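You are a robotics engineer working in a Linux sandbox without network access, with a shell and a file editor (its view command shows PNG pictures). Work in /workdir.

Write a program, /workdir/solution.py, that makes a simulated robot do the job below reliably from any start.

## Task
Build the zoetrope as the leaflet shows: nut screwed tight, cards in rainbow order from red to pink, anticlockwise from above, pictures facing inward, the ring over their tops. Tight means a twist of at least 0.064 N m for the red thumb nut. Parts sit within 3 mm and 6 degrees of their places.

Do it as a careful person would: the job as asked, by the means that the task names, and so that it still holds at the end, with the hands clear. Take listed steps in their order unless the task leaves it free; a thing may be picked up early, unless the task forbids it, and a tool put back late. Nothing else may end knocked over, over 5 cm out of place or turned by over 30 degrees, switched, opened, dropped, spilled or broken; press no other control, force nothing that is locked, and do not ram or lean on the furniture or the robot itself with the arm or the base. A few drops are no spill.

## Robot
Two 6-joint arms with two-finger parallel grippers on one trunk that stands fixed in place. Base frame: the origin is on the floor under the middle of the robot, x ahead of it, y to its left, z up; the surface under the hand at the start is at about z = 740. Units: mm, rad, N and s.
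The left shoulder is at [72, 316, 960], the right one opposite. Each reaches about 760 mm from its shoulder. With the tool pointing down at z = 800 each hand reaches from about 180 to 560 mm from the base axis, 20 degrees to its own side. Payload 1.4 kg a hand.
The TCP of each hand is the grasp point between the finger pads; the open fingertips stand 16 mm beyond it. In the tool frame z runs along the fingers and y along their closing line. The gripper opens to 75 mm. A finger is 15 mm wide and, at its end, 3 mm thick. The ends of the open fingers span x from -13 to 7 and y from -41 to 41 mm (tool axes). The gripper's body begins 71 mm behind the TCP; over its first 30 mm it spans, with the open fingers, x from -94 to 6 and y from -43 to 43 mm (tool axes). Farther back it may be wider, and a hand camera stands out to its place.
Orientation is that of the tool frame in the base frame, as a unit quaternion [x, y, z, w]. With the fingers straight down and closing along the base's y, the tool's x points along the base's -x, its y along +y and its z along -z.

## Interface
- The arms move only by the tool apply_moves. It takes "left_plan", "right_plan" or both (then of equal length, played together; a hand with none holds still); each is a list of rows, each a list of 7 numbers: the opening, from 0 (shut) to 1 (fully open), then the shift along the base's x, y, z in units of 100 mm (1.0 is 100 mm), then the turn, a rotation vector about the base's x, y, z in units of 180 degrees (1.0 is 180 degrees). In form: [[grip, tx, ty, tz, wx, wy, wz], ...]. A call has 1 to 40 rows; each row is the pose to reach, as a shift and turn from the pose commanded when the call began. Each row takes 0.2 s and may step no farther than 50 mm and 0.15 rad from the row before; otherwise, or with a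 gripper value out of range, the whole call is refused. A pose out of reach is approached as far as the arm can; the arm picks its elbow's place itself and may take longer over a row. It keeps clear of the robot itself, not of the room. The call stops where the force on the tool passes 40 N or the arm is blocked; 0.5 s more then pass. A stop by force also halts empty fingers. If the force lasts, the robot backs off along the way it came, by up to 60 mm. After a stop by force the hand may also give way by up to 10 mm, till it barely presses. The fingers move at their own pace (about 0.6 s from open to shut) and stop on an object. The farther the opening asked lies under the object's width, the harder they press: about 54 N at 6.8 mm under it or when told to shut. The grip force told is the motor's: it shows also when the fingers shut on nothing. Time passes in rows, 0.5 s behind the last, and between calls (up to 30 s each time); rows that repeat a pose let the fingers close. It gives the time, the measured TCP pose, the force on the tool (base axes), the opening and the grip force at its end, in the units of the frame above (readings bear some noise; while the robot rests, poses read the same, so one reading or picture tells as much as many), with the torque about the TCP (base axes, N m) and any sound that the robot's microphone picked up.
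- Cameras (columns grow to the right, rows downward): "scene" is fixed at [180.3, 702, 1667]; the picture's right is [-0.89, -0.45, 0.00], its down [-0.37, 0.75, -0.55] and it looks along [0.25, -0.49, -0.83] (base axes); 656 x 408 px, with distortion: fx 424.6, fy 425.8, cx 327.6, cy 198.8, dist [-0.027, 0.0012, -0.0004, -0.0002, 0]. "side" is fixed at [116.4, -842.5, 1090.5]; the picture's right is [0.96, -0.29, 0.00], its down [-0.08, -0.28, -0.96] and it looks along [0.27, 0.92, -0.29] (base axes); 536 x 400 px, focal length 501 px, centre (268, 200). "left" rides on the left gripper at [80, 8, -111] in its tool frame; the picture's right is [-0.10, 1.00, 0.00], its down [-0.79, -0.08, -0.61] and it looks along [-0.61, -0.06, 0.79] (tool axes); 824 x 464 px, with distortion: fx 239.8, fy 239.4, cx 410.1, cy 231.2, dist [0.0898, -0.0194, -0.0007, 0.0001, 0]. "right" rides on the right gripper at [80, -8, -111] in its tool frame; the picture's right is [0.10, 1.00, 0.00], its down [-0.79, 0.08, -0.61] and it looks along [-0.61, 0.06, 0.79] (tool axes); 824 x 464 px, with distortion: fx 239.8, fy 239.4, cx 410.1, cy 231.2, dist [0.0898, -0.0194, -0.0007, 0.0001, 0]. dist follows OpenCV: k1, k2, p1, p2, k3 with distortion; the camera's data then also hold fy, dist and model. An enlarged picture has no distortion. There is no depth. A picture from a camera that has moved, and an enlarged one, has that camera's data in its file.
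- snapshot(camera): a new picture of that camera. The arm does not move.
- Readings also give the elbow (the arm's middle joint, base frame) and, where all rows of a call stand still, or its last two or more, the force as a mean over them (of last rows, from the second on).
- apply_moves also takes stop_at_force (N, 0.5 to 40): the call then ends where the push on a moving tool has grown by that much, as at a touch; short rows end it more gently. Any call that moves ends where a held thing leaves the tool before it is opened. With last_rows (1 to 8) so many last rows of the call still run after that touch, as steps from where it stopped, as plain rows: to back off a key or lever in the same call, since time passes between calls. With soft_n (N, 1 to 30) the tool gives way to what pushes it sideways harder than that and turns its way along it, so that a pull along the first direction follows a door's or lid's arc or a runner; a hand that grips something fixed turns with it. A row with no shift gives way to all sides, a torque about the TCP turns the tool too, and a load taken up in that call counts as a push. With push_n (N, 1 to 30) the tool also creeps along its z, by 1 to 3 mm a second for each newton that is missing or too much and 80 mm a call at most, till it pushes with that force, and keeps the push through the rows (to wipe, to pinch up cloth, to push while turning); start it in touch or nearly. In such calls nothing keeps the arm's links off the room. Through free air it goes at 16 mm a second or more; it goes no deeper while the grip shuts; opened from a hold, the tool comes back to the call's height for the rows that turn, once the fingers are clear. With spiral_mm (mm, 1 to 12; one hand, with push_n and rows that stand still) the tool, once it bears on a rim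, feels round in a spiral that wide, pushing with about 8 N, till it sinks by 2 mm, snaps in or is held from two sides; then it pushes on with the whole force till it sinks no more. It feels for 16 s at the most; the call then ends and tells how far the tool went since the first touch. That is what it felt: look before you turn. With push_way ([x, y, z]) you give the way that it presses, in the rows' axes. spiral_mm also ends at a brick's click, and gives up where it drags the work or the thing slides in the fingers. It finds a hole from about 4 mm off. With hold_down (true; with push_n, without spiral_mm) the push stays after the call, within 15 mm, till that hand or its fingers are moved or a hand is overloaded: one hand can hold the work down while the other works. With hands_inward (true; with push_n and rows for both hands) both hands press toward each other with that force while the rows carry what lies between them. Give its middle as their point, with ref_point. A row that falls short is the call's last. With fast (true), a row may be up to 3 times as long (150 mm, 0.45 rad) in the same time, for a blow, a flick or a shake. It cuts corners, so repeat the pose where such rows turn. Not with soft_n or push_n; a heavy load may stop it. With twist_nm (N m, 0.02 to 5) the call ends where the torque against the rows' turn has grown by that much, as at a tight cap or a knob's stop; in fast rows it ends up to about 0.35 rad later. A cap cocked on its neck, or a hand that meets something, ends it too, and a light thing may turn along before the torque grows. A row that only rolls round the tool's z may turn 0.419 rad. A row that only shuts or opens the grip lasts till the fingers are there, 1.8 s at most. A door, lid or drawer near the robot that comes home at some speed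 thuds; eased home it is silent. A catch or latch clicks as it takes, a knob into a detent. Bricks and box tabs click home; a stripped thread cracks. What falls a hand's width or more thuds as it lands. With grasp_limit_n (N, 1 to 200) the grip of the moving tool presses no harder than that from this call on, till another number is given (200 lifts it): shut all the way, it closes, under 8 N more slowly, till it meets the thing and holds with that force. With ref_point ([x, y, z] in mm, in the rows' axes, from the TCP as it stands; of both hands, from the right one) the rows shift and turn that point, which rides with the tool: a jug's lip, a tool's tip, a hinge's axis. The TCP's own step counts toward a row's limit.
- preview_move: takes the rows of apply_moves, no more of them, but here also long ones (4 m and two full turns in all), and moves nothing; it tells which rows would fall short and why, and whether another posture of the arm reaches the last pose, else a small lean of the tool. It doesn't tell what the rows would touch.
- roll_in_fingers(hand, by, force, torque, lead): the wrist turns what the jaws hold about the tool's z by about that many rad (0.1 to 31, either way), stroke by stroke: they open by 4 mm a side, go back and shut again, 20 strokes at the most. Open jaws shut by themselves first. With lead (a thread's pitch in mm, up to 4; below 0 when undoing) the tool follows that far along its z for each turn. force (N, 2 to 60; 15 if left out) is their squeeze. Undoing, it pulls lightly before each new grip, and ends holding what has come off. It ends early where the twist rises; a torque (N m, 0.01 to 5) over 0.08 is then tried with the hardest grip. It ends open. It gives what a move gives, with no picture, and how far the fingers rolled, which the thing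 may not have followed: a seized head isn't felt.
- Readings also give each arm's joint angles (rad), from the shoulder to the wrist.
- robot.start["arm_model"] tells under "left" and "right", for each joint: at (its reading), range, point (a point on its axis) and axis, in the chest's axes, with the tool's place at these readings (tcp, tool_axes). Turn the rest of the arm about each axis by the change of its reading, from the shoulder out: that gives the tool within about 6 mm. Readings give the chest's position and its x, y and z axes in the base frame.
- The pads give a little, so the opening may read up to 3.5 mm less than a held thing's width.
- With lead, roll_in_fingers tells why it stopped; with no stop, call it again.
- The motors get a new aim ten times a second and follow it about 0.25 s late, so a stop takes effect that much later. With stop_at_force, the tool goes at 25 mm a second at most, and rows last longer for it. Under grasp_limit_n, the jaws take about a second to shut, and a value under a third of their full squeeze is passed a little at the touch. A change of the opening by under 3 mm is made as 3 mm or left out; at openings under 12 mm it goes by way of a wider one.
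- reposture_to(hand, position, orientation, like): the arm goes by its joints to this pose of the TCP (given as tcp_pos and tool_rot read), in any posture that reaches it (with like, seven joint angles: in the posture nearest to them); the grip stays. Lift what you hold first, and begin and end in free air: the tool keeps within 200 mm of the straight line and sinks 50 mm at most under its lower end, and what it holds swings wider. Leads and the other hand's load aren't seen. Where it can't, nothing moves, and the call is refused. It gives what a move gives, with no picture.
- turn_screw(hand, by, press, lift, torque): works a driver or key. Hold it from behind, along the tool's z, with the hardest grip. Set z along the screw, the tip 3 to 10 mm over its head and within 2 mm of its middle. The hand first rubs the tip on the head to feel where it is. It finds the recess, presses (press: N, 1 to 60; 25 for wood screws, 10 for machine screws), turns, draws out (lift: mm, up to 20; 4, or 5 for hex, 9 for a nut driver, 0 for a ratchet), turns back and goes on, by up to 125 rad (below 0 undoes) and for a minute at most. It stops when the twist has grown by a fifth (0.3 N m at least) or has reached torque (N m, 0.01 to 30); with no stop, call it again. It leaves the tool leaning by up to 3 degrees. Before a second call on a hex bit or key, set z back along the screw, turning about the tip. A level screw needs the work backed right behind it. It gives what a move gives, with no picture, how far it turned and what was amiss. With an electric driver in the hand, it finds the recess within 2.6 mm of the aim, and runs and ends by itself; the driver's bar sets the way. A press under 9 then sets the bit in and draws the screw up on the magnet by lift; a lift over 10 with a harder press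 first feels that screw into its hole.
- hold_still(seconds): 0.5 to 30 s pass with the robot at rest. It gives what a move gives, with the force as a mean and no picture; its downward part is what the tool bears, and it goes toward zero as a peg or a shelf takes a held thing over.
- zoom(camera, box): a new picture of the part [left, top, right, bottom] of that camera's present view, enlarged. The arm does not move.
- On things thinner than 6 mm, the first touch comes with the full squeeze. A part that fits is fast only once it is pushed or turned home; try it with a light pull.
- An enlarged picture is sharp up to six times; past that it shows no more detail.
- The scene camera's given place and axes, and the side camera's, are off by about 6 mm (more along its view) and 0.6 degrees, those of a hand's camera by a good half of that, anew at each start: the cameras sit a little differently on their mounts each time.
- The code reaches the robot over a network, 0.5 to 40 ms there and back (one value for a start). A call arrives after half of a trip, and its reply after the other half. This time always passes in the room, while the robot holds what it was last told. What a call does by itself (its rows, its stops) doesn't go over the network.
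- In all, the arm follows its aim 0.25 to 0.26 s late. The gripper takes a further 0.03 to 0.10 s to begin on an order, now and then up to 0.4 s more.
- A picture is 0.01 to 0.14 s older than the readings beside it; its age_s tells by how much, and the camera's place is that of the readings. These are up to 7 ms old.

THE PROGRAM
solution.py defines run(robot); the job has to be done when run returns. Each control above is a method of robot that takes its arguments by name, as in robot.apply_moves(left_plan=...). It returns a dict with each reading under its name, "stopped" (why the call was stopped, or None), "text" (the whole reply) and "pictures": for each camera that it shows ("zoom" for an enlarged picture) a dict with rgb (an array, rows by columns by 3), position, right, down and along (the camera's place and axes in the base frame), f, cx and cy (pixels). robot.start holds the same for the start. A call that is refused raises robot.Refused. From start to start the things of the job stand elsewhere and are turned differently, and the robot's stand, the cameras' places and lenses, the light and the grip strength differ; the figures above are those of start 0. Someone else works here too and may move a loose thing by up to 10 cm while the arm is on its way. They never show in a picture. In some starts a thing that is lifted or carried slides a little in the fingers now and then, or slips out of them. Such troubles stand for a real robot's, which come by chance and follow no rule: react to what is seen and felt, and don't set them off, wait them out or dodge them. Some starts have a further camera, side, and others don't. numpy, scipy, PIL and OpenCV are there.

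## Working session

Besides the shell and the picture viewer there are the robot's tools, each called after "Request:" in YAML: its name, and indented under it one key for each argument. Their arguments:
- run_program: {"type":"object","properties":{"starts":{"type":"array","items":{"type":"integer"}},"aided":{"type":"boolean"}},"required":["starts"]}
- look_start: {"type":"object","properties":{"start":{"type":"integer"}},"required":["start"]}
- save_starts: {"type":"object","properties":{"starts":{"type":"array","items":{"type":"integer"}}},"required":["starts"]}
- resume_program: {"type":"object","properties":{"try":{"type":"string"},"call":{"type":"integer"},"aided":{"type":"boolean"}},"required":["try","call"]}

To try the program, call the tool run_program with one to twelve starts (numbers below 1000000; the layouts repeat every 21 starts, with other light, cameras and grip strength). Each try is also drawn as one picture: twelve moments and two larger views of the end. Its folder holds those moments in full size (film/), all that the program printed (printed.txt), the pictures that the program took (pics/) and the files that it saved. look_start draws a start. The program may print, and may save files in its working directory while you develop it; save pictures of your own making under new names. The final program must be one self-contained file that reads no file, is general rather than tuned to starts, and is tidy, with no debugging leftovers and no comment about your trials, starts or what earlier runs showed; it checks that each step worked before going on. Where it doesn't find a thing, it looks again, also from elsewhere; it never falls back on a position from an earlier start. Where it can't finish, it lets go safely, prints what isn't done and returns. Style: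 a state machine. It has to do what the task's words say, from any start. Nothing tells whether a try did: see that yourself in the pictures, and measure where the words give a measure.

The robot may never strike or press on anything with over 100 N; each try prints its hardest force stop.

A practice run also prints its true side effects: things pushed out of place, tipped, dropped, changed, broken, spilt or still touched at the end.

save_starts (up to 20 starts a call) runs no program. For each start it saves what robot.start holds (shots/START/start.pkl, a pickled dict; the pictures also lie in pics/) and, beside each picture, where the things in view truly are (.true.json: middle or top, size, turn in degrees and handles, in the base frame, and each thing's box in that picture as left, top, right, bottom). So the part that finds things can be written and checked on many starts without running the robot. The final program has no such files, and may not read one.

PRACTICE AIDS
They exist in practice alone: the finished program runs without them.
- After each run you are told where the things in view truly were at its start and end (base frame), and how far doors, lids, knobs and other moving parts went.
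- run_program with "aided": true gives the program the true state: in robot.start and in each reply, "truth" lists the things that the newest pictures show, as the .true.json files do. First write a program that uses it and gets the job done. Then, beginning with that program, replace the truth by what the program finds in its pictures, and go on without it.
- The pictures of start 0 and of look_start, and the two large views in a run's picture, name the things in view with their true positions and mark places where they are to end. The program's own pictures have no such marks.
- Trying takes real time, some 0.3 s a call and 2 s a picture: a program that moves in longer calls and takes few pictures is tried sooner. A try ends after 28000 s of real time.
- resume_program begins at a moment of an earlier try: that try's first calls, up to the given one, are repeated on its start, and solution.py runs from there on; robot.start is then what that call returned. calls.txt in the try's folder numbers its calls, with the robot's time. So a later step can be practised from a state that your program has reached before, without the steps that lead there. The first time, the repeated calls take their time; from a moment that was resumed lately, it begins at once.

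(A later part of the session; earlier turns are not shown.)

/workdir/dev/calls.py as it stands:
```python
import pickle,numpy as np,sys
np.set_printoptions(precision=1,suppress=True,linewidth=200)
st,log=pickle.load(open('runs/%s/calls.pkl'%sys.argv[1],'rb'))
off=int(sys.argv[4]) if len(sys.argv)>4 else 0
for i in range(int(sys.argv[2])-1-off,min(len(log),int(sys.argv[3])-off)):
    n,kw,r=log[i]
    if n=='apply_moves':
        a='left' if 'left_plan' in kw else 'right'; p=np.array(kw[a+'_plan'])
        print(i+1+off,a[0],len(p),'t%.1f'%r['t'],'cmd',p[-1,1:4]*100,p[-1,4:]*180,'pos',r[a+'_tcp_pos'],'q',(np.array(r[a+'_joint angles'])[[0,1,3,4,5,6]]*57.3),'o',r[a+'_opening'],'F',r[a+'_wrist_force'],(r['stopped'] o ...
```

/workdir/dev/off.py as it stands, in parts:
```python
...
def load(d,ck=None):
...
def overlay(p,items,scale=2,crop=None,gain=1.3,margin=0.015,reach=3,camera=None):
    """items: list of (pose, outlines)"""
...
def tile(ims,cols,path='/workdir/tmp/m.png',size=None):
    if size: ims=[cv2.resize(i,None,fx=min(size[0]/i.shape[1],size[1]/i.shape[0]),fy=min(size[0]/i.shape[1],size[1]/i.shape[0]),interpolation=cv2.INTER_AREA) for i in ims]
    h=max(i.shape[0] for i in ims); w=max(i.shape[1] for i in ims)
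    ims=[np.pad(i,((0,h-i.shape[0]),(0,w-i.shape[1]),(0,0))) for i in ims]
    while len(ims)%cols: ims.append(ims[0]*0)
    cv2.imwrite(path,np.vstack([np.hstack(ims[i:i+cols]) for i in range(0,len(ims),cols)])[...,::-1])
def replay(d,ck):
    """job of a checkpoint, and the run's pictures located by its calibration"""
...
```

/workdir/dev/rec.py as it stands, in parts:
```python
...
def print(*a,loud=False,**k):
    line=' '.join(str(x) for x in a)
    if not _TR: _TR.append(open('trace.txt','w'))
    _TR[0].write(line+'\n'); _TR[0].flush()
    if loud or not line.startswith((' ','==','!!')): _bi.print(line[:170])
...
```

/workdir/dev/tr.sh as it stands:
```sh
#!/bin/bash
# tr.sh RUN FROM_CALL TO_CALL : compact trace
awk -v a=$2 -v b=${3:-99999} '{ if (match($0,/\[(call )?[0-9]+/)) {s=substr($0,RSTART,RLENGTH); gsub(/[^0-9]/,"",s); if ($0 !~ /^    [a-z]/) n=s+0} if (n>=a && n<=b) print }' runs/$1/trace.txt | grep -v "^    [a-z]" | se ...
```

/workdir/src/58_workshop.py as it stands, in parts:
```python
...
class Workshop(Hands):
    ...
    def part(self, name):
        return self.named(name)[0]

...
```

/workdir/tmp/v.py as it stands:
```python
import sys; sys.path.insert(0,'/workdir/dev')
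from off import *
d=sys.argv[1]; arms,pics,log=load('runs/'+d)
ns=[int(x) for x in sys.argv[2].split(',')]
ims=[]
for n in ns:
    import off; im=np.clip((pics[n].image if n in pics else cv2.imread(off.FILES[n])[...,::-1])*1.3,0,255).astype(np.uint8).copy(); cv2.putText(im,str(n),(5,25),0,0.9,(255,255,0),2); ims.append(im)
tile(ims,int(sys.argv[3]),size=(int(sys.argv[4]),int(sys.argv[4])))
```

Request:
run_program:
  starts: [17,11,4,7,3,0]

```text
start 17: the program ran to its end; ended at 416 s after 239 calls; force stops 0; side effects: none; picture: runs/040_start17/film.png
truly, at the start (base frame, mm): spindle stand middle [518.0, 119.0, 797.0], turned -153.0 degrees; brass collar middle [447.0, -5.0, 746.0], turned 65.0 degrees; brass collar middle [649.0, 140.0, 746.0], turned 12.0 degrees; slotted turntable middle [614.0, -61.0, 760.0], turned -90.0 degrees; red picture card middle [451.0, 383.0, 788.0], turned 97.0 degrees; orange picture card middle [665.0, 433.0, 788.0], turned 116.0 degrees; yellow picture card middle [436.0, 514.0, 788.0], turned 97.0 degrees; green picture card middle [608.0, 552.0, 788.0], turned 116.0 degrees; teal picture card middle [693.0, 373.0, 788.0], turned 116.0 degrees; blue picture card middle [428.0, 580.0, 788.0], turned 97.0 degrees; purple picture card middle [636.0, 492.0, 788.0], turned 116.0 degrees; pink picture card middle [443.0, 449.0, 788.0], turned 97.0 degrees; black rim ring middle [536.0, -299.0, 748.0], turned 36.0 degrees; red thumb nut middle [385.0, 22.0, 747.0], turned -151.0 degrees; card rack middle [441.0, 482.0, 749.0], turned -83.0 degrees
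truly, at the end (base frame, mm): spindle stand middle [413.0, 128.0, 797.0], turned -158.0 degrees; brass collar middle [413.0, 128.0, 786.0], turned 88.0 degrees; brass collar middle [649.0, 140.0, 746.0], turned 12.0 degrees; slotted turntable middle [530.0, 11.0, 760.0], turned -75.0 degrees; red picture card middle [451.0, 383.0, 788.0], turned 97.0 degrees; orange picture card middle [665.0, 433.0, 788.0], turned 116.0 degrees; yellow picture card middle [436.0, 514.0, 788.0], turned 97.0 degrees; green picture card middle [608.0, 552.0, 788.0], turned 116.0 degrees; teal picture card middle [693.0, 373.0, 788.0], turned 116.0 degrees; blue picture card middle [428.0, 580.0, 788.0], turned 97.0 degrees; purple picture card middle [636.0, 492.0, 788.0], turned 116.0 degrees; pink picture card middle [443.0, 449.0, 788.0], turned 97.0 degrees; black rim ring middle [536.0, -299.0, 748.0], turned 36.0 degrees; red thumb nut middle [385.0, 22.0, 747.0], turned -151.0 degrees; card rack middle [441.0, 482.0, 749.0], turned -83.0 degrees; easel head bar middle [555.0, -745.0, 747.0], turned 0.0 degrees
mount_collar: the right arm was stopped: stopped in row 5 (right hand): the held thing left the tool; the commanded pose is now the measured one
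mount_turntable: the stand is not where it was
mount_turntable: the stand is not where it was
mount_turntable: the stand is not where it was
mount_turntable: the stand is not where it was
mount_turntable: the stand is not where it was
mount_turntable: the stand is not where it was
mount_turntable: the right arm was stopped: stopped in row 20 (right hand): the held thing left the tool; the commanded pose is now the measured one
mount_turntable: the stand is not where it was
Not done: the step 'mount_turntable' and those after it.

start 11: the program ran to its end; ended at 200 s after 167 calls; force stops 0; side effects: none; picture: runs/040_start11/film.png
truly, at the start (base frame, mm): spindle stand middle [472.0, 174.0, 797.0], turned -88.0 degrees; brass collar middle [530.0, 41.0, 746.0], turned 34.0 degrees; brass collar middle [585.0, 222.0, 746.0], turned -10.0 degrees; slotted turntable middle [709.0, 27.0, 760.0], turned -10.0 degrees; red picture card middle [460.0, 295.0, 788.0], turned 92.0 degrees; orange picture card middle [699.0, 243.0, 788.0], turned 111.0 degrees; yellow picture card middle [454.0, 427.0, 788.0], turned 92.0 degrees; green picture card middle [651.0, 366.0, 788.0], turned 111.0 degrees; teal picture card middle [722.0, 181.0, 788.0], turned 111.0 degrees; blue picture card middle [451.0, 493.0, 788.0], turned 92.0 degrees; purple picture card middle [675.0, 305.0, 788.0], turned 111.0 degrees; pink picture card middle [457.0, 361.0, 788.0], turned 92.0 degrees; black rim ring middle [510.0, -320.0, 748.0], turned -170.0 degrees; red thumb nut middle [743.0, -104.0, 747.0], turned 170.0 degrees; card rack middle [457.0, 394.0, 749.0], turned -88.0 degrees
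truly, at the end (base frame, mm): spindle stand middle [800.0, 55.0, 810.0], turned -30.0 degrees; brass collar middle [800.0, 53.0, 798.0], turned 105.0 degrees; brass collar middle [585.0, 222.0, 746.0], turned -10.0 degrees; slotted turntable middle [792.0, -54.0, 760.0], turned -18.0 degrees; red picture card middle [460.0, 295.0, 788.0], turned 92.0 degrees; orange picture card middle [699.0, 243.0, 788.0], turned 111.0 degrees; yellow picture card middle [454.0, 427.0, 788.0], turned 92.0 degrees; green picture card middle [651.0, 366.0, 788.0], turned 111.0 degrees; teal picture card middle [722.0, 181.0, 788.0], turned 111.0 degrees; blue picture card middle [451.0, 493.0, 788.0], turned 92.0 degrees; purple picture card middle [675.0, 305.0, 788.0], turned 111.0 degrees; pink picture card middle [457.0, 361.0, 788.0], turned 92.0 degrees; black rim ring middle [510.0, -320.0, 748.0], turned -170.0 degrees; red thumb nut middle [736.0, -135.0, 747.0], turned 138.0 degrees; card rack middle [457.0, 394.0, 749.0], turned -88.0 degrees
mount_turntable: the turntable is not where it was
mount_turntable: the turntable is out of reach
recover: the stand is not to be seen
mount_turntable: the turntable is out of reach
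mount_turntable: the turntable is out of reach
mount_turntable: the turntable is out of reach
mount_turntable: the turntable is out of reach
mount_turntable: the turntable is out of reach
Not done: the step 'mount_turntable' and those after it.

start 4: the program ran to its end; ended at 915 s after 663 calls; force stops 0; side effects: none; picture: runs/040_start4/film.png
truly, at the start (base frame, mm): spindle stand middle [499.0, 79.0, 797.0], turned -165.0 degrees; brass collar middle [412.0, -41.0, 746.0], turned 136.0 degrees; brass collar middle [380.0, 177.0, 746.0], turned -74.0 degrees; slotted turntable middle [650.0, -125.0, 760.0], turned -89.0 degrees; red picture card middle [406.0, 253.0, 788.0], turned 86.0 degrees; orange picture card middle [595.0, 299.0, 788.0], turned 89.0 degrees; yellow picture card middle [416.0, 385.0, 788.0], turned 86.0 degrees; green picture card middle [598.0, 431.0, 788.0], turned 89.0 degrees; teal picture card middle [594.0, 233.0, 788.0], turned 89.0 degrees; blue picture card middle [421.0, 450.0, 788.0], turned 86.0 degrees; purple picture card middle [597.0, 365.0, 788.0], turned 89.0 degrees; pink picture card middle [411.0, 319.0, 788.0], turned 86.0 degrees; black rim ring middle [445.0, -344.0, 748.0], turned 65.0 degrees; red thumb nut middle [515.0, -67.0, 747.0], turned 57.0 degrees; card rack middle [415.0, 352.0, 749.0], turned -94.0 degrees; card rack middle [597.0, 332.0, 749.0], turned -91.0 degrees
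truly, at the end (base frame, mm): spindle stand middle [410.0, 90.0, 797.0], turned 167.0 degrees; brass collar middle [410.0, 90.0, 838.0], turned -130.0 degrees; brass collar middle [410.0, 90.0, 786.0], turned -68.0 degrees; slotted turntable middle [410.0, 90.0, 812.0], turned 27.0 degrees; red picture card middle [345.0, 112.0, 838.0], turned -108.0 degrees; orange picture card middle [348.0, 59.0, 838.0], turned -63.0 degrees; yellow picture card middle [389.0, 26.0, 838.0], turned -18.0 degrees; green picture card middle [440.0, 30.0, 838.0], turned 27.0 degrees; teal picture card middle [473.0, 69.0, 838.0], turned 72.0 degrees; blue picture card middle [469.0, 120.0, 838.0], turned 117.0 degrees; purple picture card middle [430.0, 154.0, 838.0], turned 162.0 degrees; pink picture card middle [379.0, 151.0, 838.0], turned -153.0 degrees; black rim ring middle [403.0, 88.0, 883.0], turned 61.0 degrees; red thumb nut middle [410.0, 90.0, 852.0], turned -148.0 degrees; card rack middle [414.0, 352.0, 749.0], turned -94.0 degrees; card rack middle [587.0, 339.0, 749.0], turned -90.0 degrees
lift_ring: the ring is not where it was
lift_ring: the ring is not where it was
lift_ring: the ring is not where it was
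lift_ring: the ring is not where it was
Not done: the step 'lift_ring' and those after it.

start 7: the program ran to its end; ended at 914 s after 678 calls; force stops 0; side effects: none; picture: runs/040_start7/film.png
truly, at the start (base frame, mm): spindle stand middle [496.0, 147.0, 797.0], turned -180.0 degrees; brass collar middle [460.0, 301.0, 746.0], turned 131.0 degrees; brass collar middle [632.0, -70.0, 746.0], turned -106.0 degrees; slotted turntable middle [673.0, 116.0, 760.0], turned -173.0 degrees; red picture card middle [405.0, 385.0, 788.0], turned 85.0 degrees; orange picture card middle [580.0, 464.0, 788.0], turned 118.0 degrees; yellow picture card middle [418.0, 516.0, 788.0], turned 85.0 degrees; green picture card middle [519.0, 581.0, 788.0], turned 118.0 degrees; teal picture card middle [610.0, 405.0, 788.0], turned 118.0 degrees; blue picture card middle [424.0, 582.0, 788.0], turned 85.0 degrees; purple picture card middle [549.0, 522.0, 788.0], turned 118.0 degrees; pink picture card middle [412.0, 450.0, 788.0], turned 85.0 degrees; black rim ring middle [473.0, -270.0, 748.0], turned 90.0 degrees; red thumb nut middle [520.0, 38.0, 747.0], turned 53.0 degrees; card rack middle [416.0, 483.0, 749.0], turned -95.0 degrees; card rack middle [566.0, 494.0, 749.0], turned -62.0 degrees
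truly, at the end (base frame, mm): spindle stand middle [410.0, 75.0, 797.0], turned 145.0 degrees; brass collar middle [411.0, 75.0, 838.0], turned 167.0 degrees; slotted turntable middle [411.0, 75.0, 812.0], turned 54.0 degrees; red picture card middle [343.0, 65.0, 838.0], turned -81.0 degrees; orange picture card middle [370.0, 20.0, 838.0], turned -36.0 degrees; yellow picture card middle [421.0, 8.0, 838.0], turned 9.0 degrees; green picture card middle [466.0, 35.0, 838.0], turned 54.0 degrees; teal picture card middle [477.0, 86.0, 838.0], turned 99.0 degrees; blue picture card middle [451.0, 129.0, 838.0], turned 144.0 degrees; purple picture card middle [401.0, 142.0, 838.0], turned -171.0 degrees; pink picture card middle [356.0, 116.0, 838.0], turned -126.0 degrees; black rim ring middle [411.0, 76.0, 877.0], turned 74.0 degrees; red thumb nut middle [410.0, 75.0, 852.0], turned 29.0 degrees; card rack middle [416.0, 483.0, 749.0], turned -95.0 degrees; card rack middle [566.0, 471.0, 749.0], turned -65.0 degrees; easel head bar middle [555.0, -745.0, 747.0], turned 0.0 degrees
The zoetrope is built.

start 3: the program ran to its end; ended at 944 s after 745 calls; force stops 0; side effects: none; picture: runs/040_start3/film.png
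truly, at the start (base frame, mm): spindle stand middle [525.0, 26.0, 797.0], turned 99.0 degrees; brass collar middle [683.0, 13.0, 746.0], turned -36.0 degrees; brass collar middle [658.0, 218.0, 746.0], turned -36.0 degrees; slotted turntable middle [470.0, -177.0, 760.0], turned -84.0 degrees; red picture card middle [336.0, 231.0, 788.0], turned 90.0 degrees; orange picture card middle [459.0, 272.0, 788.0], turned 90.0 degrees; yellow picture card middle [337.0, 363.0, 788.0], turned 90.0 degrees; green picture card middle [460.0, 404.0, 788.0], turned 90.0 degrees; teal picture card middle [458.0, 206.0, 788.0], turned 90.0 degrees; blue picture card middle [337.0, 429.0, 788.0], turned 90.0 degrees; purple picture card middle [459.0, 338.0, 788.0], turned 90.0 degrees; pink picture card middle [336.0, 297.0, 788.0], turned 90.0 degrees; black rim ring middle [516.0, -404.0, 748.0], turned -66.0 degrees; red thumb nut middle [560.0, 218.0, 747.0], turned -175.0 degrees; card rack middle [338.0, 330.0, 749.0], turned -90.0 degrees; card rack middle [460.0, 305.0, 749.0], turned -90.0 degrees
truly, at the end (base frame, mm): spindle stand middle [360.0, 35.0, 797.0], turned 88.0 degrees; brass collar middle [360.0, 36.0, 786.0], turned -83.0 degrees; brass collar middle [360.0, 36.0, 838.0], turned -108.0 degrees; slotted turntable middle [360.0, 36.0, 812.0], turned -119.0 degrees; red picture card middle [327.0, -24.0, 838.0], turned -29.0 degrees; orange picture card middle [379.0, -30.0, 838.0], turned 16.0 degrees; yellow picture card middle [419.0, 4.0, 838.0], turned 61.0 degrees; green picture card middle [424.0, 55.0, 838.0], turned 106.0 degrees; teal picture card middle [392.0, 95.0, 838.0], turned 151.0 degrees; blue picture card middle [342.0, 100.0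, 838.0], turned -164.0 degrees; purple picture card middle [301.0, 69.0, 838.0], turned -119.0 degrees; pink picture card middle [295.0, 17.0, 838.0], turned -74.0 degrees; black rim ring middle [359.0, 36.0, 877.0], turned -45.0 degrees; red thumb nut middle [360.0, 35.0, 852.0], turned 82.0 degrees; card rack middle [338.0, 330.0, 749.0], turned -91.0 degrees; card rack middle [460.0, 305.0, 749.0], turned -90.0 degrees
place_stand: the stand is not where it was
The zoetrope is built.

start 0: the program ran to its end; ended at 845 s after 647 calls; force stops 0; side effects: none; picture: runs/040_start0/film.png
truly, at the start (base frame, mm): spindle stand middle [438.0, 203.0, 797.0], turned 95.0 degrees; brass collar middle [349.0, 91.0, 746.0], turned 175.0 degrees; brass collar middle [573.0, 270.0, 746.0], turned 45.0 degrees; slotted turntable middle [531.0, -40.0, 760.0], turned -79.0 degrees; red picture card middle [380.0, 351.0, 788.0], turned 106.0 degrees; orange picture card middle [533.0, 417.0, 788.0], turned 98.0 degrees; yellow picture card middle [344.0, 478.0, 788.0], turned 106.0 degrees; green picture card middle [516.0, 547.0, 788.0], turned 98.0 degrees; teal picture card middle [542.0, 351.0, 788.0], turned 98.0 degrees; blue picture card middle [326.0, 541.0, 788.0], turned 106.0 degrees; purple picture card middle [524.0, 482.0, 788.0], turned 98.0 degrees; pink picture card middle [362.0, 414.0, 788.0], turned 106.0 degrees; black rim ring middle [381.0, -277.0, 748.0], turned 42.0 degrees; red thumb nut middle [542.0, 161.0, 747.0], turned 49.0 degrees; card rack middle [355.0, 446.0, 749.0], turned -74.0 degrees; card rack middle [530.0, 450.0, 749.0], turned -82.0 degrees
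truly, at the end (base frame, mm): spindle stand middle [371.0, 87.0, 797.0], turned 73.0 degrees; brass collar middle [371.0, 87.0, 786.0], turned 175.0 degrees; brass collar middle [371.0, 88.0, 838.0], turned 3.0 degrees; slotted turntable middle [371.0, 88.0, 812.0], turned -69.0 degrees; red picture card middle [434.0, 59.0, 839.0], turned 66.0 degrees; orange picture card middle [491.0, 142.0, 782.0], turned 160.0 degrees; yellow picture card middle [399.0, 149.0, 839.0], turned 156.0 degrees; green picture card middle [347.0, 151.0, 838.0], turned -159.0 degrees; teal picture card middle [310.0, 116.0, 838.0], turned -114.0 degrees; blue picture card middle [308.0, 64.0, 838.0], turned -69.0 degrees; purple picture card middle [343.0, 26.0, 838.0], turned -24.0 degrees; pink picture card middle [395.0, 24.0, 838.0], turned 21.0 degrees; black rim ring middle [381.0, -277.0, 748.0], turned 42.0 degrees; red thumb nut middle [371.0, 87.0, 852.0], turned 26.0 degrees; card rack middle [354.0, 446.0, 749.0], turned -74.0 degrees; rinsing cup middle [525.0, -660.0, 765.0], turned -90.0 degrees
insert_card: the orange card does not sit well in the fingers
insert_card: the orange card does not sit well in the fingers
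insert_card: the orange card does not sit well in the fingers
insert_card: the orange card does not sit well in the fingers
insert_card: the orange card does not sit well in the fingers
insert_card: the orange card does not sit well in the fingers
insert_card: the orange card does not sit well in the fingers
insert_card: the orange card does not sit well in the fingers
Not done: the step 'take_card' and those after it.
```

```bash
cd /workdir; dev/tr.sh 040_start11 90 | cut -c1-150 | head -70; python3 dev/calls.py 040_start11 98 116
```

```text
 [90] let_down -> True lag [-0.2 1.04 1.76]
== checkpoint 92 t=136 next: check_part (cpu 1)
 [93] look stand [0.41 1.79 0.84] [-0.17 -0.6 -0.] 0.98 at [470.69 153.59 740.84]
 [94] height_on_spindle collar [-0.13 -0.12 -0.] [-0. -0. -0.] 1.00 at [470.21 153.72 780.83]
 [94] take_in -> True lag [0.92 0.51 -1.1]
== checkpoint 94 t=136 next: mount_turntable (cpu 0)
 [94 t=136] bring(turntable)
 [94 t=136] drag(left, turntable, tilt55, [-27.65 11.64 0.])
 [98] look turntable [1.23 -4.07 0.1] [-0. 0. 0.] 0.02 at [712.25 21.55 740.1]
!! TROUBLE at call 98
mount_turntable: the turntable is not where it was
 [98 t=145] find_again(turntable)
 [102] look turntable [-3.25 11.4 3.64] [-0.22 0.1 -0.] 0.65 at [789.75 -52.2 743.64]
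== checkpoint 102 t=150 next: mount_turntable (cpu 1)
 [102 t=150] bring(turntable)
!! TROUBLE at call 102
mount_turntable: the turntable is out of reach
 [102 t=150] find_again(stand)
 [105] look stand [0. 0. 0.] [0. 0. 0.] 0.00 at [470.69 153.59 740.]
 [106] look stand [-8.28 4.7 0.04] [0. 0. -0.] 0.14 at [459.89 320.9 740.04]
 [107] look stand [-2.46 -4.57 -0.07] [0. -0. 0.] 0.11 at [444.06 378.3 739.93]
 [108] look stand [0. 0. 0.] [0. 0. 0.] 0.00 at [675.71 304.23 740.]
 [109] look stand [8.26 -3.49 0.86] [0.02 -0.08 0.] 0.13 at [663.59 342.99 740.86]
 [110] look stand [9.01 12.49 0.24] [-0.04 0.01 -0.] 0.30 at [817.01 56.65 740.24]
 [111] look stand [8.35 12.62 0.48] [-0.03 -0.02 0.] 0.31 at [816.69 56.76 740.48]
 [114] look stand [0. 0. 0.] [0. 0. 0.] 0.00 at [470.69 153.59 740.]
 [115] look stand [-15.24 5.94 -0.1] [-0. -0. 0.] 0.10 at [458.9 322.25 739.9]
 [116] look stand [0. 0. 0.] [0. 0. 0.] 0.00 at [695.62 234.73 740.]
 [117] look stand [-1.15 11.08 -0.03] [-0. -0. -0.] 0.06 at [712.17 205.57 739.97]
 [118] look stand [0. 0. 0.] [0. 0. 0.] 0.00 at [672.54 291.46 740.]
 [119] look stand [31.09 -11.89 1.49] [-0.06 -0. -0.] 0.45 at [800.58 43.64 741.49]
 [120] look stand [1.84 7.76 0.17] [-0.01 0. 0.] 0.22 at [792.72 87.54 740.17]
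 [123] look stand [0. 0. 0.] [0. 0. 0.] 0.00 at [470.69 153.59 740.]
 [124] look stand [-11.14 -3.49 -0.31] [0.01 -0. -0.] 0.18 at [458.94 316.48 739.69]
 [125] look stand [1.59 -1.06 0.03] [0. 0. 0.] 0.04 at [699. 221.31 740.03]
 [126] look stand [0. 0. 0.] [0. 0. 0.] 0.00 at [699.59 231.84 740.]
 [127] look stand [-0.03 0.07 0.] [-0. -0. -0.] 0.03 at [656.42 347.99 740.]
 [130] look stand [0. 0. 0.] [0. 0. 0.] 0.00 at [470.69 153.59 740.]
 [131] look stand [-0.52 0.47 -0.] [-0. -0. -0.] 0.05 at [682.75 241.62 740.]
 [132] look stand [0. 0. 0.] [0. 0. 0.] 0.00 at [684.25 246.3 740.]
 [133] look stand [4.12 -7.68 -0.13] [-0. -0. 0.] 0.12 at [655.81 341.43 739.87]
 [134] look stand [7.17 -2.76 -0.56] [-0.02 0.14 -0.] 0.33 at [810.52 42.56 739.44]
 [135] look stand [6.14 -2.99 0.45] [-0.12 -0.05 0.] 0.27 at [809.47 42.7 740.45]
 [138] look stand [0. 0. 0.] [0. 0. 0.] 0.00 at [470.69 153.59 740.]
 [139] look stand [-11.44 7.4 -0.32] [0.01 0. 0.] 0.14 at [459.49 320.58 739.68]
 [140] look stand [0.49 -0.82 0.02] [0. 0. 0.] 0.11 at [705.11 236.41 740.02]
 [141] look stand [0.48 -0.52 0.02] [0. 0. 0.] 0.11 at [705.2 236.69 740.02]
 [142] look stand [12.37 -12.46 0.16] [0. 0. 0.] 0.12 at [663.61 343.52 740.16]
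 [143] look stand [0.12 -4.46 -0.04] [0. 0. 0.] 0.07 at [459.24 477.03 739.96]
 [144] look stand [8.37 3.03 1.21] [-0.11 -0.19 -0.] 0.32 at [803.04 45.31 741.21]
 [145] look stand [11.42 6.77 -0.06] [-0.2 0.01 0.] 0.38 at [814.95 51.77 739.94]
 [148] look stand [-7.57 -16.02 -0.19] [0.01 0. -0.] 0.09 at [458.15 141.07 739.81]
 [149] look stand [18.87 3.75 0.7] [-0. 0.01 -0.] 0.10 at [737.03 198.65 740.7]
 [150] look stand [7.45 -2.55 0.19] [0. 0. -0.] 0.04 at [724.15 196.58 740.19]
 [151] look stand [6.41 -3.58 -0.05] [-0.06 0.04 0.] 0.29 at [809.52 42.58 739.95]
 [152] look stand [4.27 -3.94 0.26] [0.15 -0.07 -0.] 0.29 at [807.69 42.84 740.26]
!! TROUBLE at call 152
recover: the stand is not to be seen
 [152 t=176] find_again(collar)
 [155] look collar [-2.12 0.52 1.27] [0.02 0.01 0.] 1.00 at [586.87 221.63 741.27]
 [155 t=181] find_again(nut)
 [159] look nut [-3.41 -15.66 0.02] [0.02 -0.01 0.] 0.10 at [742.56 -120.63 740.02]
 [160] look nut [-3.52 -2.08 1.9] [0.09 -0.03 0.] 0.91 at [735.98 -139.08 741.9]
 [160 t=190] find_again(turntable)
 [163] look turntable [-0.16 -5.73 3.76] [-0.23 0.26 -0.] 0.63 at [789.59 -57.93 743.76]
 [163 t=191] find_again(ring)
 [166] look ring [2.88 -0.26 0.47] [-0.29 0.19 -0.] 1.00 at [515.8 -323.49 740.47]
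== checkpoint 166 t=195 next: mount_turntable (cpu 1)
 [166 t=195] bring(turntable)
!! TROUBLE at call 166
99 l 24 t150.5 cmd [-231.3  100.4  151.6] [ 58.3  12.1 -77.6] pos [488.8, 117.9, 958.0] q [22.8 50.6 36.  82.8 90.   2. ] o 75.0 F [3.9, -1.5, 0.8] 
103 l 16 t155.0 cmd [-107.7   66.3   -0.9] [0.1 0.1 3.2] pos [381.0, 184.2, 958.8] q [19.6 15.1 91.4 63.  90.   1.9] o 75.0 F [0.0, 0.0, -1.3] 
112 l 7 t158.5 cmd [-31.2  85.6  19.9] [ 0.2 -0.  14. ] pos [351.2, 268.9, 978.4] q [ 6.   4.1 99.8 65.4 90.3  2.1] o 75.0 F [2.4, 0.9, 0.5] 
```

View /workdir/runs/040_start11/film.png

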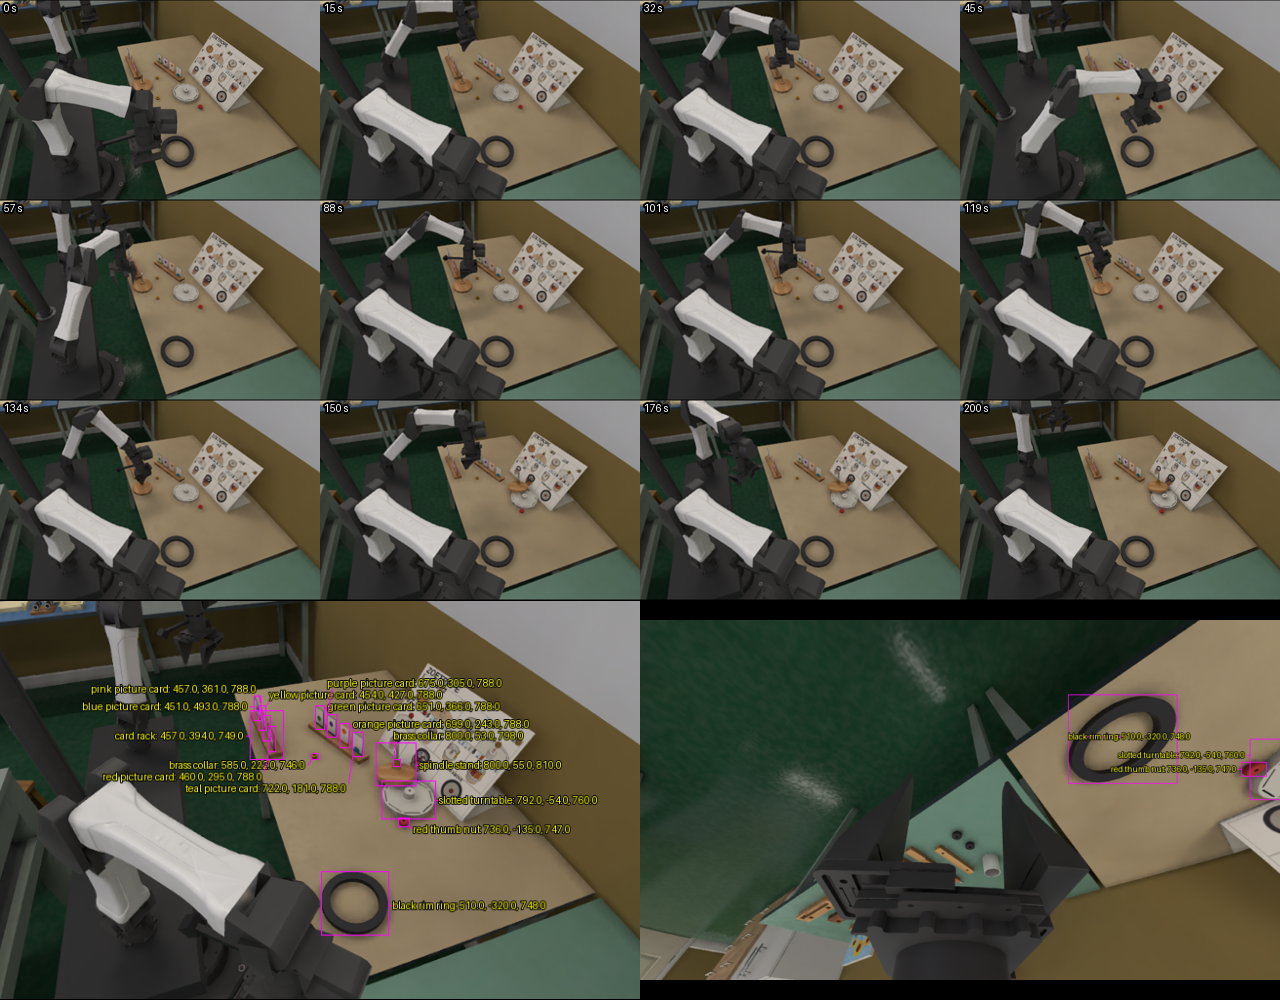

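```bash
cd /workdir; python3 dev/calls.py 040_start11 88 99; cat dev/calls.py; ls runs/040_start11/film | head -20; cat > tmp/s9.py <<'E'
import sys; sys.path.insert(0,'/workdir/dev')
from off import *
st,log=pickle.load(open('/workdir/runs/040_start11/calls.pkl','rb'))
for i in range(94,98):
    name,kw,rep=log[i]
    print(i+1,name,rep.get('t'),rep.get('left_tcp_pos'),rep.get('left_wrist_force'))
    if 'left_plan' in kw:
        for r in kw['left_plan']: print('    ',np.array(r[1:4])*100,np.array(r[4:])*180)
E
python3 tmp/s9.py; python3 tmp/v.py 040_start11 93,96,98 3 600
```

```text
88 l 4 t130.6 cmd [ -0.1   0.  -12. ] [0. 0. 0.] pos [459.6, 155.1, 847.6] q [19.9 30.2 96.8 33.1 90.5  2.3] o 20.4 F [-0.1, -0.3, 1.1] 
89 l 5 t132.2 cmd [ -0.2   0.1 -25. ] [0. 0. 0.] pos [459.2, 154.8, 822.7] q [19.9 32.4 99.6 27.9 90.5  2.4] o 20.4 F [-0.3, 0.8, 3.1] 
90 l 4 t133.5 cmd [ -0.2   0.1 -23.5] [0. 0. 0.] pos [459.4, 155.0, 800.4] q [ 19.9  34.9 101.4  23.6  90.5   2.4] o 20.4 F [-0.4, 0.3, 1.1] 
91 l 1 t134.5 cmd [0. 0. 0.] [0. 0. 0.] pos [458.9, 155.0, 798.1] q [ 19.8  34.9 101.9  23.   90.2   2.2] o 36.4 F [0.7, 0.4, -0.3] 
92 l 6 t136.3 cmd [-10.5   4.5  29.7] [0.4 0.1 0.2] pos [450.0, 159.0, 827.2] q [ 19.7  29.9 102.5  27.4  90.2   2.1] o 36.4 F [0.3, 0.4, -0.9] 
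95 l 22 t142.7 cmd [ 271.5 -141.3   77. ] [-60.6  -5.   69.5] pos [709.6, 25.5, 885.0] q [18.8 73.6 28.  29.7 87.7 88.4] o 7.6 F [2.6, -0.9, -2.0] 
97 l 7 t144.9 cmd [ -0.1   0.  -97.8] [ 0.  0. -0.] pos [738.7, 10.7, 848.5] q [18.8 79.1 36.   3.  86.2 90.6] o 7.4 F [-6.5, 2.4, 9.0] 
99 l 24 t150.5 cmd [-231.3  100.4  151.6] [ 58.3  12.1 -77.6] pos [488.8, 117.9, 958.0] q [22.8 50.6 36.  82.8 90.   2. ] o 75.0 F [3.9, -1.5, 0.8] 
import pickle,numpy as np,sys
np.set_printoptions(precision=1,suppress=True,linewidth=200)
st,log=pickle.load(open('runs/%s/calls.pkl'%sys.argv[1],'rb'))
off=int(sys.argv[4]) if len(sys.argv)>4 else 0
for i in range(int(sys.argv[2])-1-off,min(len(log),int(sys.argv[3])-off)):
    n,kw,r=log[i]
    if n=='apply_moves':
        a='left' if 'left_plan' in kw else 'right'; p=np.array(kw[a+'_plan'])
        print(i+1+off,a[0],len(p),'t%.1f'%r['t'],'cmd',p[-1,1:4]*100,p[-1,4:]*180,'pos',r[a+'_tcp_pos'],'q',(np.array(r[a+'_joint angles'])[[0,1,3,4,5,6]]*57.3),'o',r[a+'_opening'],'F',r[a+'_wrist_force'],(r['stopped'] or '')[:60])
00_0s.png
01_15s.png
02_32s.png
03_45s.png
04_57s.png
05_88s.png
06_101s.png
07_119s.png
08_134s.png
09_150s.png
10_176s.png
11_200s.png
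95 apply_moves 142.7 [709.6, 25.5, 885.0] [2.6, -0.9, -2.0]
     [ 1.56 -0.56 15.04] [-0.   -0.01 -0.  ]
     [ 2.56 -0.92 37.6 ] [-0.01 -0.02 -0.  ]
     [ 2.   -0.71 60.54] [-0.01 -0.03 -0.  ]
     [ 0.7  -0.24 76.27] [-0.01 -0.03 -0.  ]
     [14.87 -8.66 76.08] [-1.96 -0.94  3.59]
     [ 29.88 -17.54  75.82] [-4.12 -1.86  7.37]
     [ 46.46 -27.28  75.46] [-6.63 -2.81 11.51]
     [ 65.02 -38.08  75.01] [-9.58 -3.81 16.1 ]
     [ 85.63 -49.92  74.49] [-13.06  -4.81  21.18]
     [107.93 -62.52  73.96] [-17.08  -5.77  26.65]
     [131.21 -75.38  73.49] [-21.58  -6.6   32.36]
     [154.52 -87.9   73.19] [-26.46  -7.25  38.12]
     [176.87 -99.5   73.11] [-31.54  -7.65  43.7 ]
     [ 197.39 -109.73   73.28] [-36.63  -7.78  48.92]
     [ 215.48 -118.34   73.67] [-41.53  -7.66  53.63]
     [ 230.92 -125.31   74.22] [-46.09  -7.35  57.77]
     [ 243.81 -130.81   74.87] [-50.24  -6.88  61.34]
     [ 254.51 -135.1    75.56] [-53.97  -6.32  64.4 ]
     [ 263.55 -138.5    76.27] [-57.38  -5.69  67.09]
     [ 271.51 -141.28   77.01] [-60.62  -4.99  69.54]
     [ 271.51 -141.28   77.01] [-60.62  -4.99  69.54]
     [ 271.51 -141.28   77.01] [-60.62  -4.99  69.54]
96 snapshot None None None
97 apply_moves 144.9 [738.7, 10.7, 848.5] [-6.5, 2.4, 9.0]
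     [  1.36  -0.47 -15.15] [ 0.  0. -0.]
     [  2.43  -0.83 -36.48] [ 0.  0. -0.]
     [  2.4   -0.82 -61.59] [ 0.    0.01 -0.  ]
     [  1.29  -0.43 -82.8 ] [ 0.    0.01 -0.  ]
     [ -0.1    0.04 -97.8 ] [ 0.    0.01 -0.  ]
     [ -0.1    0.04 -97.8 ] [ 0.    0.01 -0.  ]
     [ -0.1    0.04 -97.8 ] [ 0.    0.01 -0.  ]
98 zoom None None None
```

View /workdir/tmp/m.png

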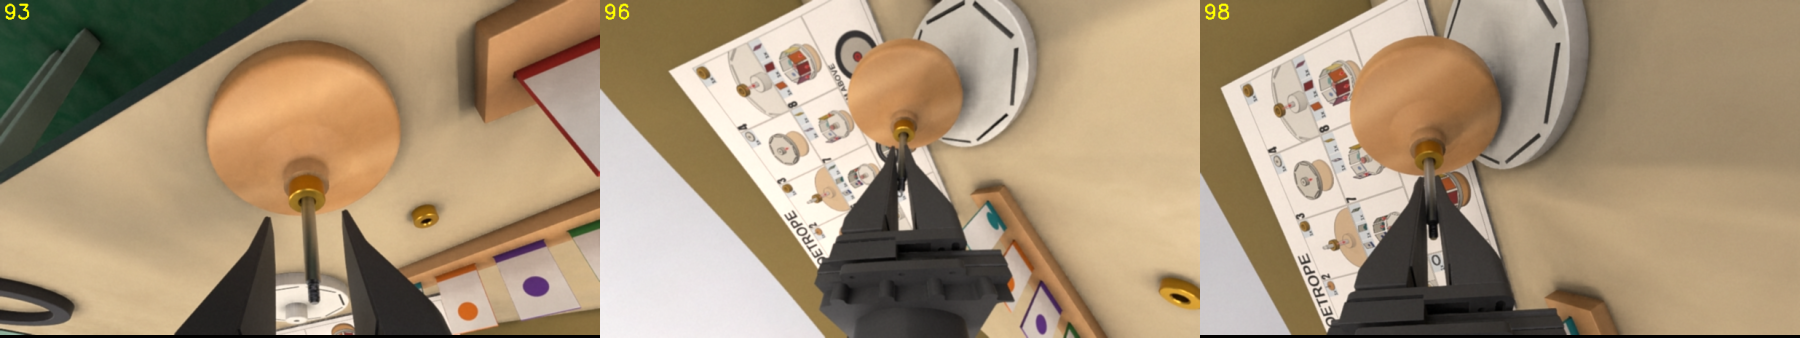

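```bash
cd /workdir; dev/tr.sh 040_start17 59 | cut -c1-150 | head -120
```

```text
 [63] look collar [-1.32 -4.08 -1.] [-0.02 -0.05 -0.] 1.00 at [443.92 -17.56 739.]
 [71] look_at_load collar [0.08 -0.16 0.88] [0.53 1.33 -0.] 1.00 at [444.88 -18.19 765.54]
 [call 72] STOPPED stopped in row 5 (right hand): the held thing left the tool; the commanded pose is now the measured one
!! TROUBLE at call 72
mount_collar: the right arm was stopped: stopped in row 5 (right hand): the held thing left the tool; the commanded pose is now the measured
== checkpoint 73 t=131 next: find_part (cpu 0)
 [77] look stand [-1.48 1.27 -0.16] [-0.05 -0.07 -0.] 0.96 at [416.34 119.91 739.84]
 [78] height_on_spindle collar [0. 0. 0.] [0. 0. 0.] 0.00 at [416.31 119.97 779.84]
 [78] take_in -> False lag [-1.72 -2.26 0.66]
 [78 t=142] find_again(collar)
 [82] look collar [0.67 8.18 1.04] [0.03 -0. 0.] 1.00 at [441.96 -10.73 741.04]
== checkpoint 82 t=152 next: mount_collar (cpu 1)
 [82 t=152] pick(right collar tilt30 lean0)
 [86] look collar [-0.53 0.19 -1.31] [0.03 0.13 0.] 1.00 at [441.43 -10.89 738.69]
 [93] look_at_load collar [-0.31 -0.28 1.2] [0.09 1.42 -0.] 1.00 at [439.77 -11.26 764.11]
 [94 t=168] hover(0.87, 120.0, [0 0])
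 [95] look_at_load collar [-0.02 0.02 0.02] [0.21 -0.07 -0.] 1.00 at [415.87 121.05 867.95]
 [96] look stand [-0.36 -0.69 -3.8] [0.04 -0.08 -0.] 1.00 at [415.71 119.46 736.2]
 [100] look_at_load collar [0.01 0.01 -0.01] [0.06 0.03 -0.] 1.00 at [415.99 119.86 855.91]
 [101] look stand [0.57 0.04 -2.52] [0.03 -0.2 -0.] 1.00 at [416.23 119.24 737.48]
 [105] look_at_load collar [0.09 0.01 -0.04] [0.01 -0.09 0.] 1.00 at [416.71 119.41 856.55]
 [106] look stand [0.75 -0.48 -3.28] [0.08 -0.05 -0.] 1.00 at [416.69 118.48 736.72]
 [110] look_at_load collar [-0.13 -0.02 0.07] [-0.07 0.19 -0.] 1.00 at [416.07 117.14 855.8]
 [111] look stand [1.19 -0.15 -2.92] [0.08 -0.19 -0.] 1.00 at [417.68 117.8 737.08]
 [115] look_at_load collar [0.13 0.01 -0.06] [0.04 -0.19 0.] 1.00 at [416.82 118.14 857.45]
 [116] look stand [-0.13 -0.37 -3.24] [0.05 -0.05 -0.] 1.00 at [417.4 117.53 736.76]
 [119] hover -> None lag [0.3 -0.15 -1.57]
 [124] let_down -> True lag [-1.5 -1.78 -0.27]
== checkpoint 126 t=189 next: check_part (cpu 2)
 [127] look stand [-1.92 -0.6 -1.54] [0.58 -0.03 0.] 0.86 at [415.41 117.86 738.46]
 [128] height_on_spindle collar [-0.22 -0.06 -0.25] [0. 0.01 0.] 1.00 at [414.99 117.44 778.21]
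 [128] take_in -> True lag [0.02 1.56 -1.07]
== checkpoint 128 t=189 next: mount_turntable (cpu 0)
 [128 t=189] pick(right turntable tilt30 lean0)
 [132] look turntable [0.43 -3.56 -0.48] [-0.17 -0.2 -0.] 1.00 at [608.85 -78.69 739.52]
 [139] look_at_load turntable [1.2 -0.24 -0.13] [-0.17 -0.17 0.] 0.95 at [607.87 -78.83 761.46]
 [140 t=210] hover(0.87, 120.0, [0 0])
 [141] look_at_load turntable [0.05 0.04 0.03] [-0. -0.06 0.] 0.76 at [412.58 115.38 862.41]
 [142] look stand [2.48 1.16 -0.28] [0. 0.01 0.] 0.38 at [418.14 117.78 739.72]
!! TROUBLE at call 142
mount_turntable: the stand is not where it was
 [143 t=211] find_again(stand)
 [147] look stand [-0.36 2.27 -0.65] [-0.05 -0.08 -0.] 1.00 at [416.11 120.05 739.35]
== checkpoint 147 t=222 next: mount_turntable (cpu 0)
 [149 t=233] hover(0.87, 120.0, [0 0])
 [150] look_at_load turntable [0.01 -0.01 -0.] [0.03 -0.03 0.] 0.76 at [413.86 118.46 865.36]
 [151] look stand [2.62 -0.63 0.01] [0. 0. 0.] 0.25 at [418.17 118.31 740.01]
!! TROUBLE at call 151
mount_turntable: the stand is not where it was
 [152 t=234] find_again(stand)
 [156] look stand [-0.31 0.31 -0.73] [-0.09 -0.04 -0.] 1.00 at [415.97 120.46 739.27]
 [156 t=245] find_again(stand)
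 [159] look stand [0.03 -0.28 -0.52] [-0.07 -0.01 -0.] 1.00 at [415.87 120.2 739.48]
 [159 t=247] find_again(nut)
 [162] look nut [-0.4 0.8 2.37] [-0.02 -0.02 -0.] 0.69 at [383.56 15.51 742.37]
 [162 t=249] find_again(collar)
 [165] look collar [0.65 2.84 -2.11] [-0. 0.06 0.] 1.00 at [652.16 125.25 737.89]
 [165 t=253] find_again(ring)
 [168] look ring [3.82 -1.61 -4.64] [-0.12 0.39 0.] 0.97 at [528.5 -312.85 735.36]
== checkpoint 168 t=256 next: mount_turntable (cpu 1)
 [170 t=269] hover(0.87, 120.0, [0 0])
 [171] look_at_load turntable [0.04 0.02 0.01] [0.05 -0.08 0.] 0.77 at [412.99 117.71 863.91]
 [172] look stand [2.47 -0.21 -0.92] [0.01 0.02 0.] 0.38 at [417.98 118.9 739.08]
!! TROUBLE at call 172
mount_turntable: the stand is not where it was
 [173 t=270] find_again(stand)
 [177] look stand [0.09 0.22 -0.16] [-0.02 -0.01 -0.] 0.96 at [416.05 120.36 739.84]
== checkpoint 177 t=281 next: mount_turntable (cpu 0)
 [179 t=292] hover(0.87, 120.0, [0 0])
 [180] look_at_load turntable [0.05 0.01 0.01] [0.05 -0.09 0.] 0.78 at [413.22 118.68 865.19]
 [181] look stand [3.08 -1.08 0.01] [0. 0. 0.] 0.25 at [418.31 118. 740.01]
!! TROUBLE at call 181
mount_turntable: the stand is not where it was
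 [182 t=293] find_again(stand)
 [186] look stand [0.28 0.15 -0.5] [0. -0.08 -0.] 0.96 at [416.37 120.37 739.5]
== checkpoint 186 t=304 next: mount_turntable (cpu 0)
 [188 t=315] hover(0.87, 120.0, [0 0])
 [189] look_at_load turntable [4.33 0.05 -5.2] [0.09 -4.36 0.] 0.80 at [415.48 121.59 859.47]
 [190] look stand [2.27 -0.26 -1.] [0.01 0.02 0.] 0.38 at [418.28 119.12 739.]
!! TROUBLE at call 190
mount_turntable: the stand is not where it was
 [191 t=316] find_again(stand)
 [195] look stand [-0.43 -0.41 -0.24] [-0.02 -0. -0.] 0.96 at [415.81 120.19 739.76]
== checkpoint 195 t=328 next: mount_turntable (cpu 0)
 [197 t=339] hover(0.87, 120.0, [0 0])
 [198] look_at_load turntable [1.29 0.08 -5.81] [-0.01 -0.89 0.] 0.79 at [414.33 118.44 857.96]
 [199] look stand [2.52 0.52 0.15] [-0. 0. 0.] 0.38 at [418.29 119.52 740.15]
!! TROUBLE at call 199
mount_turntable: the stand is not where it was
 [200 t=340] find_again(stand)
 [204] look stand [0.38 -0.19 -0.62] [-0.03 -0.04 -0.] 1.00 at [416.05 119.85 739.38]
== checkpoint 204 t=351 next: mount_turntable (cpu 0)
 [call 206] STOPPED stopped in row 20 (right hand): the held thing left the tool; the commanded pose is now the measured one
 [call 206 apply_moves] heard: thud
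!! TROUBLE at call 206
mount_turntable: the right arm was stopped: stopped in row 20 (right hand): the held thing left the tool; the commanded pose is now the meas
== checkpoint 207 t=361 next: find_part (cpu 0)
 [211] height_on_spindle turntable [-0.02 -0.03 0.06] [-0. 0. -0.] 0.02 at [416.01 119.87 791.44]
 [211] take_in -> False lag [-0.1 0.05 -2.25]
 [211 t=371] find_again(turntable)
 [216] look turntable [-6.28 0.96 2.57] [0.09 -0.09 0.] 1.00 at [504.17 -55.51 742.57]
== checkpoint 216 t=381 next: mount_turntable (cpu 1)
 [216 t=381] pick(right turntable tilt30 lean0)
 [220] look turntable [-0.82 -2.29 -0.58] [-0.13 -0.14 -0.] 1.00 at [504.68 -57.89 739.42]
 [226] look_at_load turntable [0.59 -0.37 -0.19] [-0.11 -0.2 0.] 1.00 at [503.68 -58.88 760.6]
 [227 t=398] hover(0.87, 120.0, [0 0])
 [228] look_at_load turntable [0.05 0.03 0.] [-0. -0.09 -0.] 0.77 at [413.06 115.61 864.74]
 [229] look stand [1.33 -0.18 -0.] [0. 0. 0.] 0.25 at [417.16 119.09 740.]
!! TROUBLE at call 229
mount_turntable: the stand is not where it was
Not done: the 'mount_turntable' and those after it.
 [230 t=399] put(right, [525. -5. 740.])
 [234] look_at_load turntable [-0.08 0. 0.03] [0.02 0.09 0.] 1.00 at [521.31 -7.55 760.42]
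```

```bash
cd /workdir; cat > tmp/s9.py <<'E'
import sys; sys.path.insert(0,'/workdir/dev')
from off import *
job,pics,log=replay('040_start17',128); shop=job.shop
st=shop.part('stand')
ims=[]
for n in (116,141,142,151):
    p=pics[n]; p.screens=[]
    ims.append(overlay(p,[(st.resting,st.kind.outlines)],1,reach=0))
tile(ims,2)
E
python3 tmp/s9.py; for s in 4 7 3 0; do dev/tr.sh 040_start$s 42 | grep -A8 "pick(.* turntable" | grep "pick\|look stand" | cut -c1-120; done
```

```text
 [82 t=130] pick(right turntable tilt30 lean0)
 [96] look stand [-1.12 0.52 -1.48] [0.01 0. -0.] 0.75 at [419.15 83.41 738.52]
 [100] look stand [0.28 -0.07 -1.4] [0. -0.01 -0.] 0.75 at [419.35 83.21 738.6]
 [113 t=167] pick(left turntable tilt38 lean0)
 [132 t=198] pick(left turntable tilt30 lean0)
 [145] look stand [1.06 -0.88 -0.24] [0.02 0.01 0.] 0.88 at [414.23 68.93 739.76]
 [150] look stand [0.64 1.24 -0.15] [-0. -0. -0.] 0.75 at [415.44 69.61 739.85]
 [130 t=216] pick(right turntable tilt20 lean0)
 [146] look stand [1.46 1.73 -2.84] [-0.01 -0.07 0.] 0.90 at [377.7 32.65 737.16]
 [151] look stand [-0.03 0.17 -2.85] [-0.01 -0.07 0.] 1.00 at [377.56 32.75 737.15]
 [124 t=172] pick(right turntable tilt20 lean0)
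 [137] look stand [-1.45 3.55 -1.1] [0.02 0.01 0.] 1.00 at [372.92 90.06 738.9]
 [142] look stand [-1.4 0.14 -0.44] [0.01 -0. -0.] 0.90 at [371.84 90.97 739.56]
```

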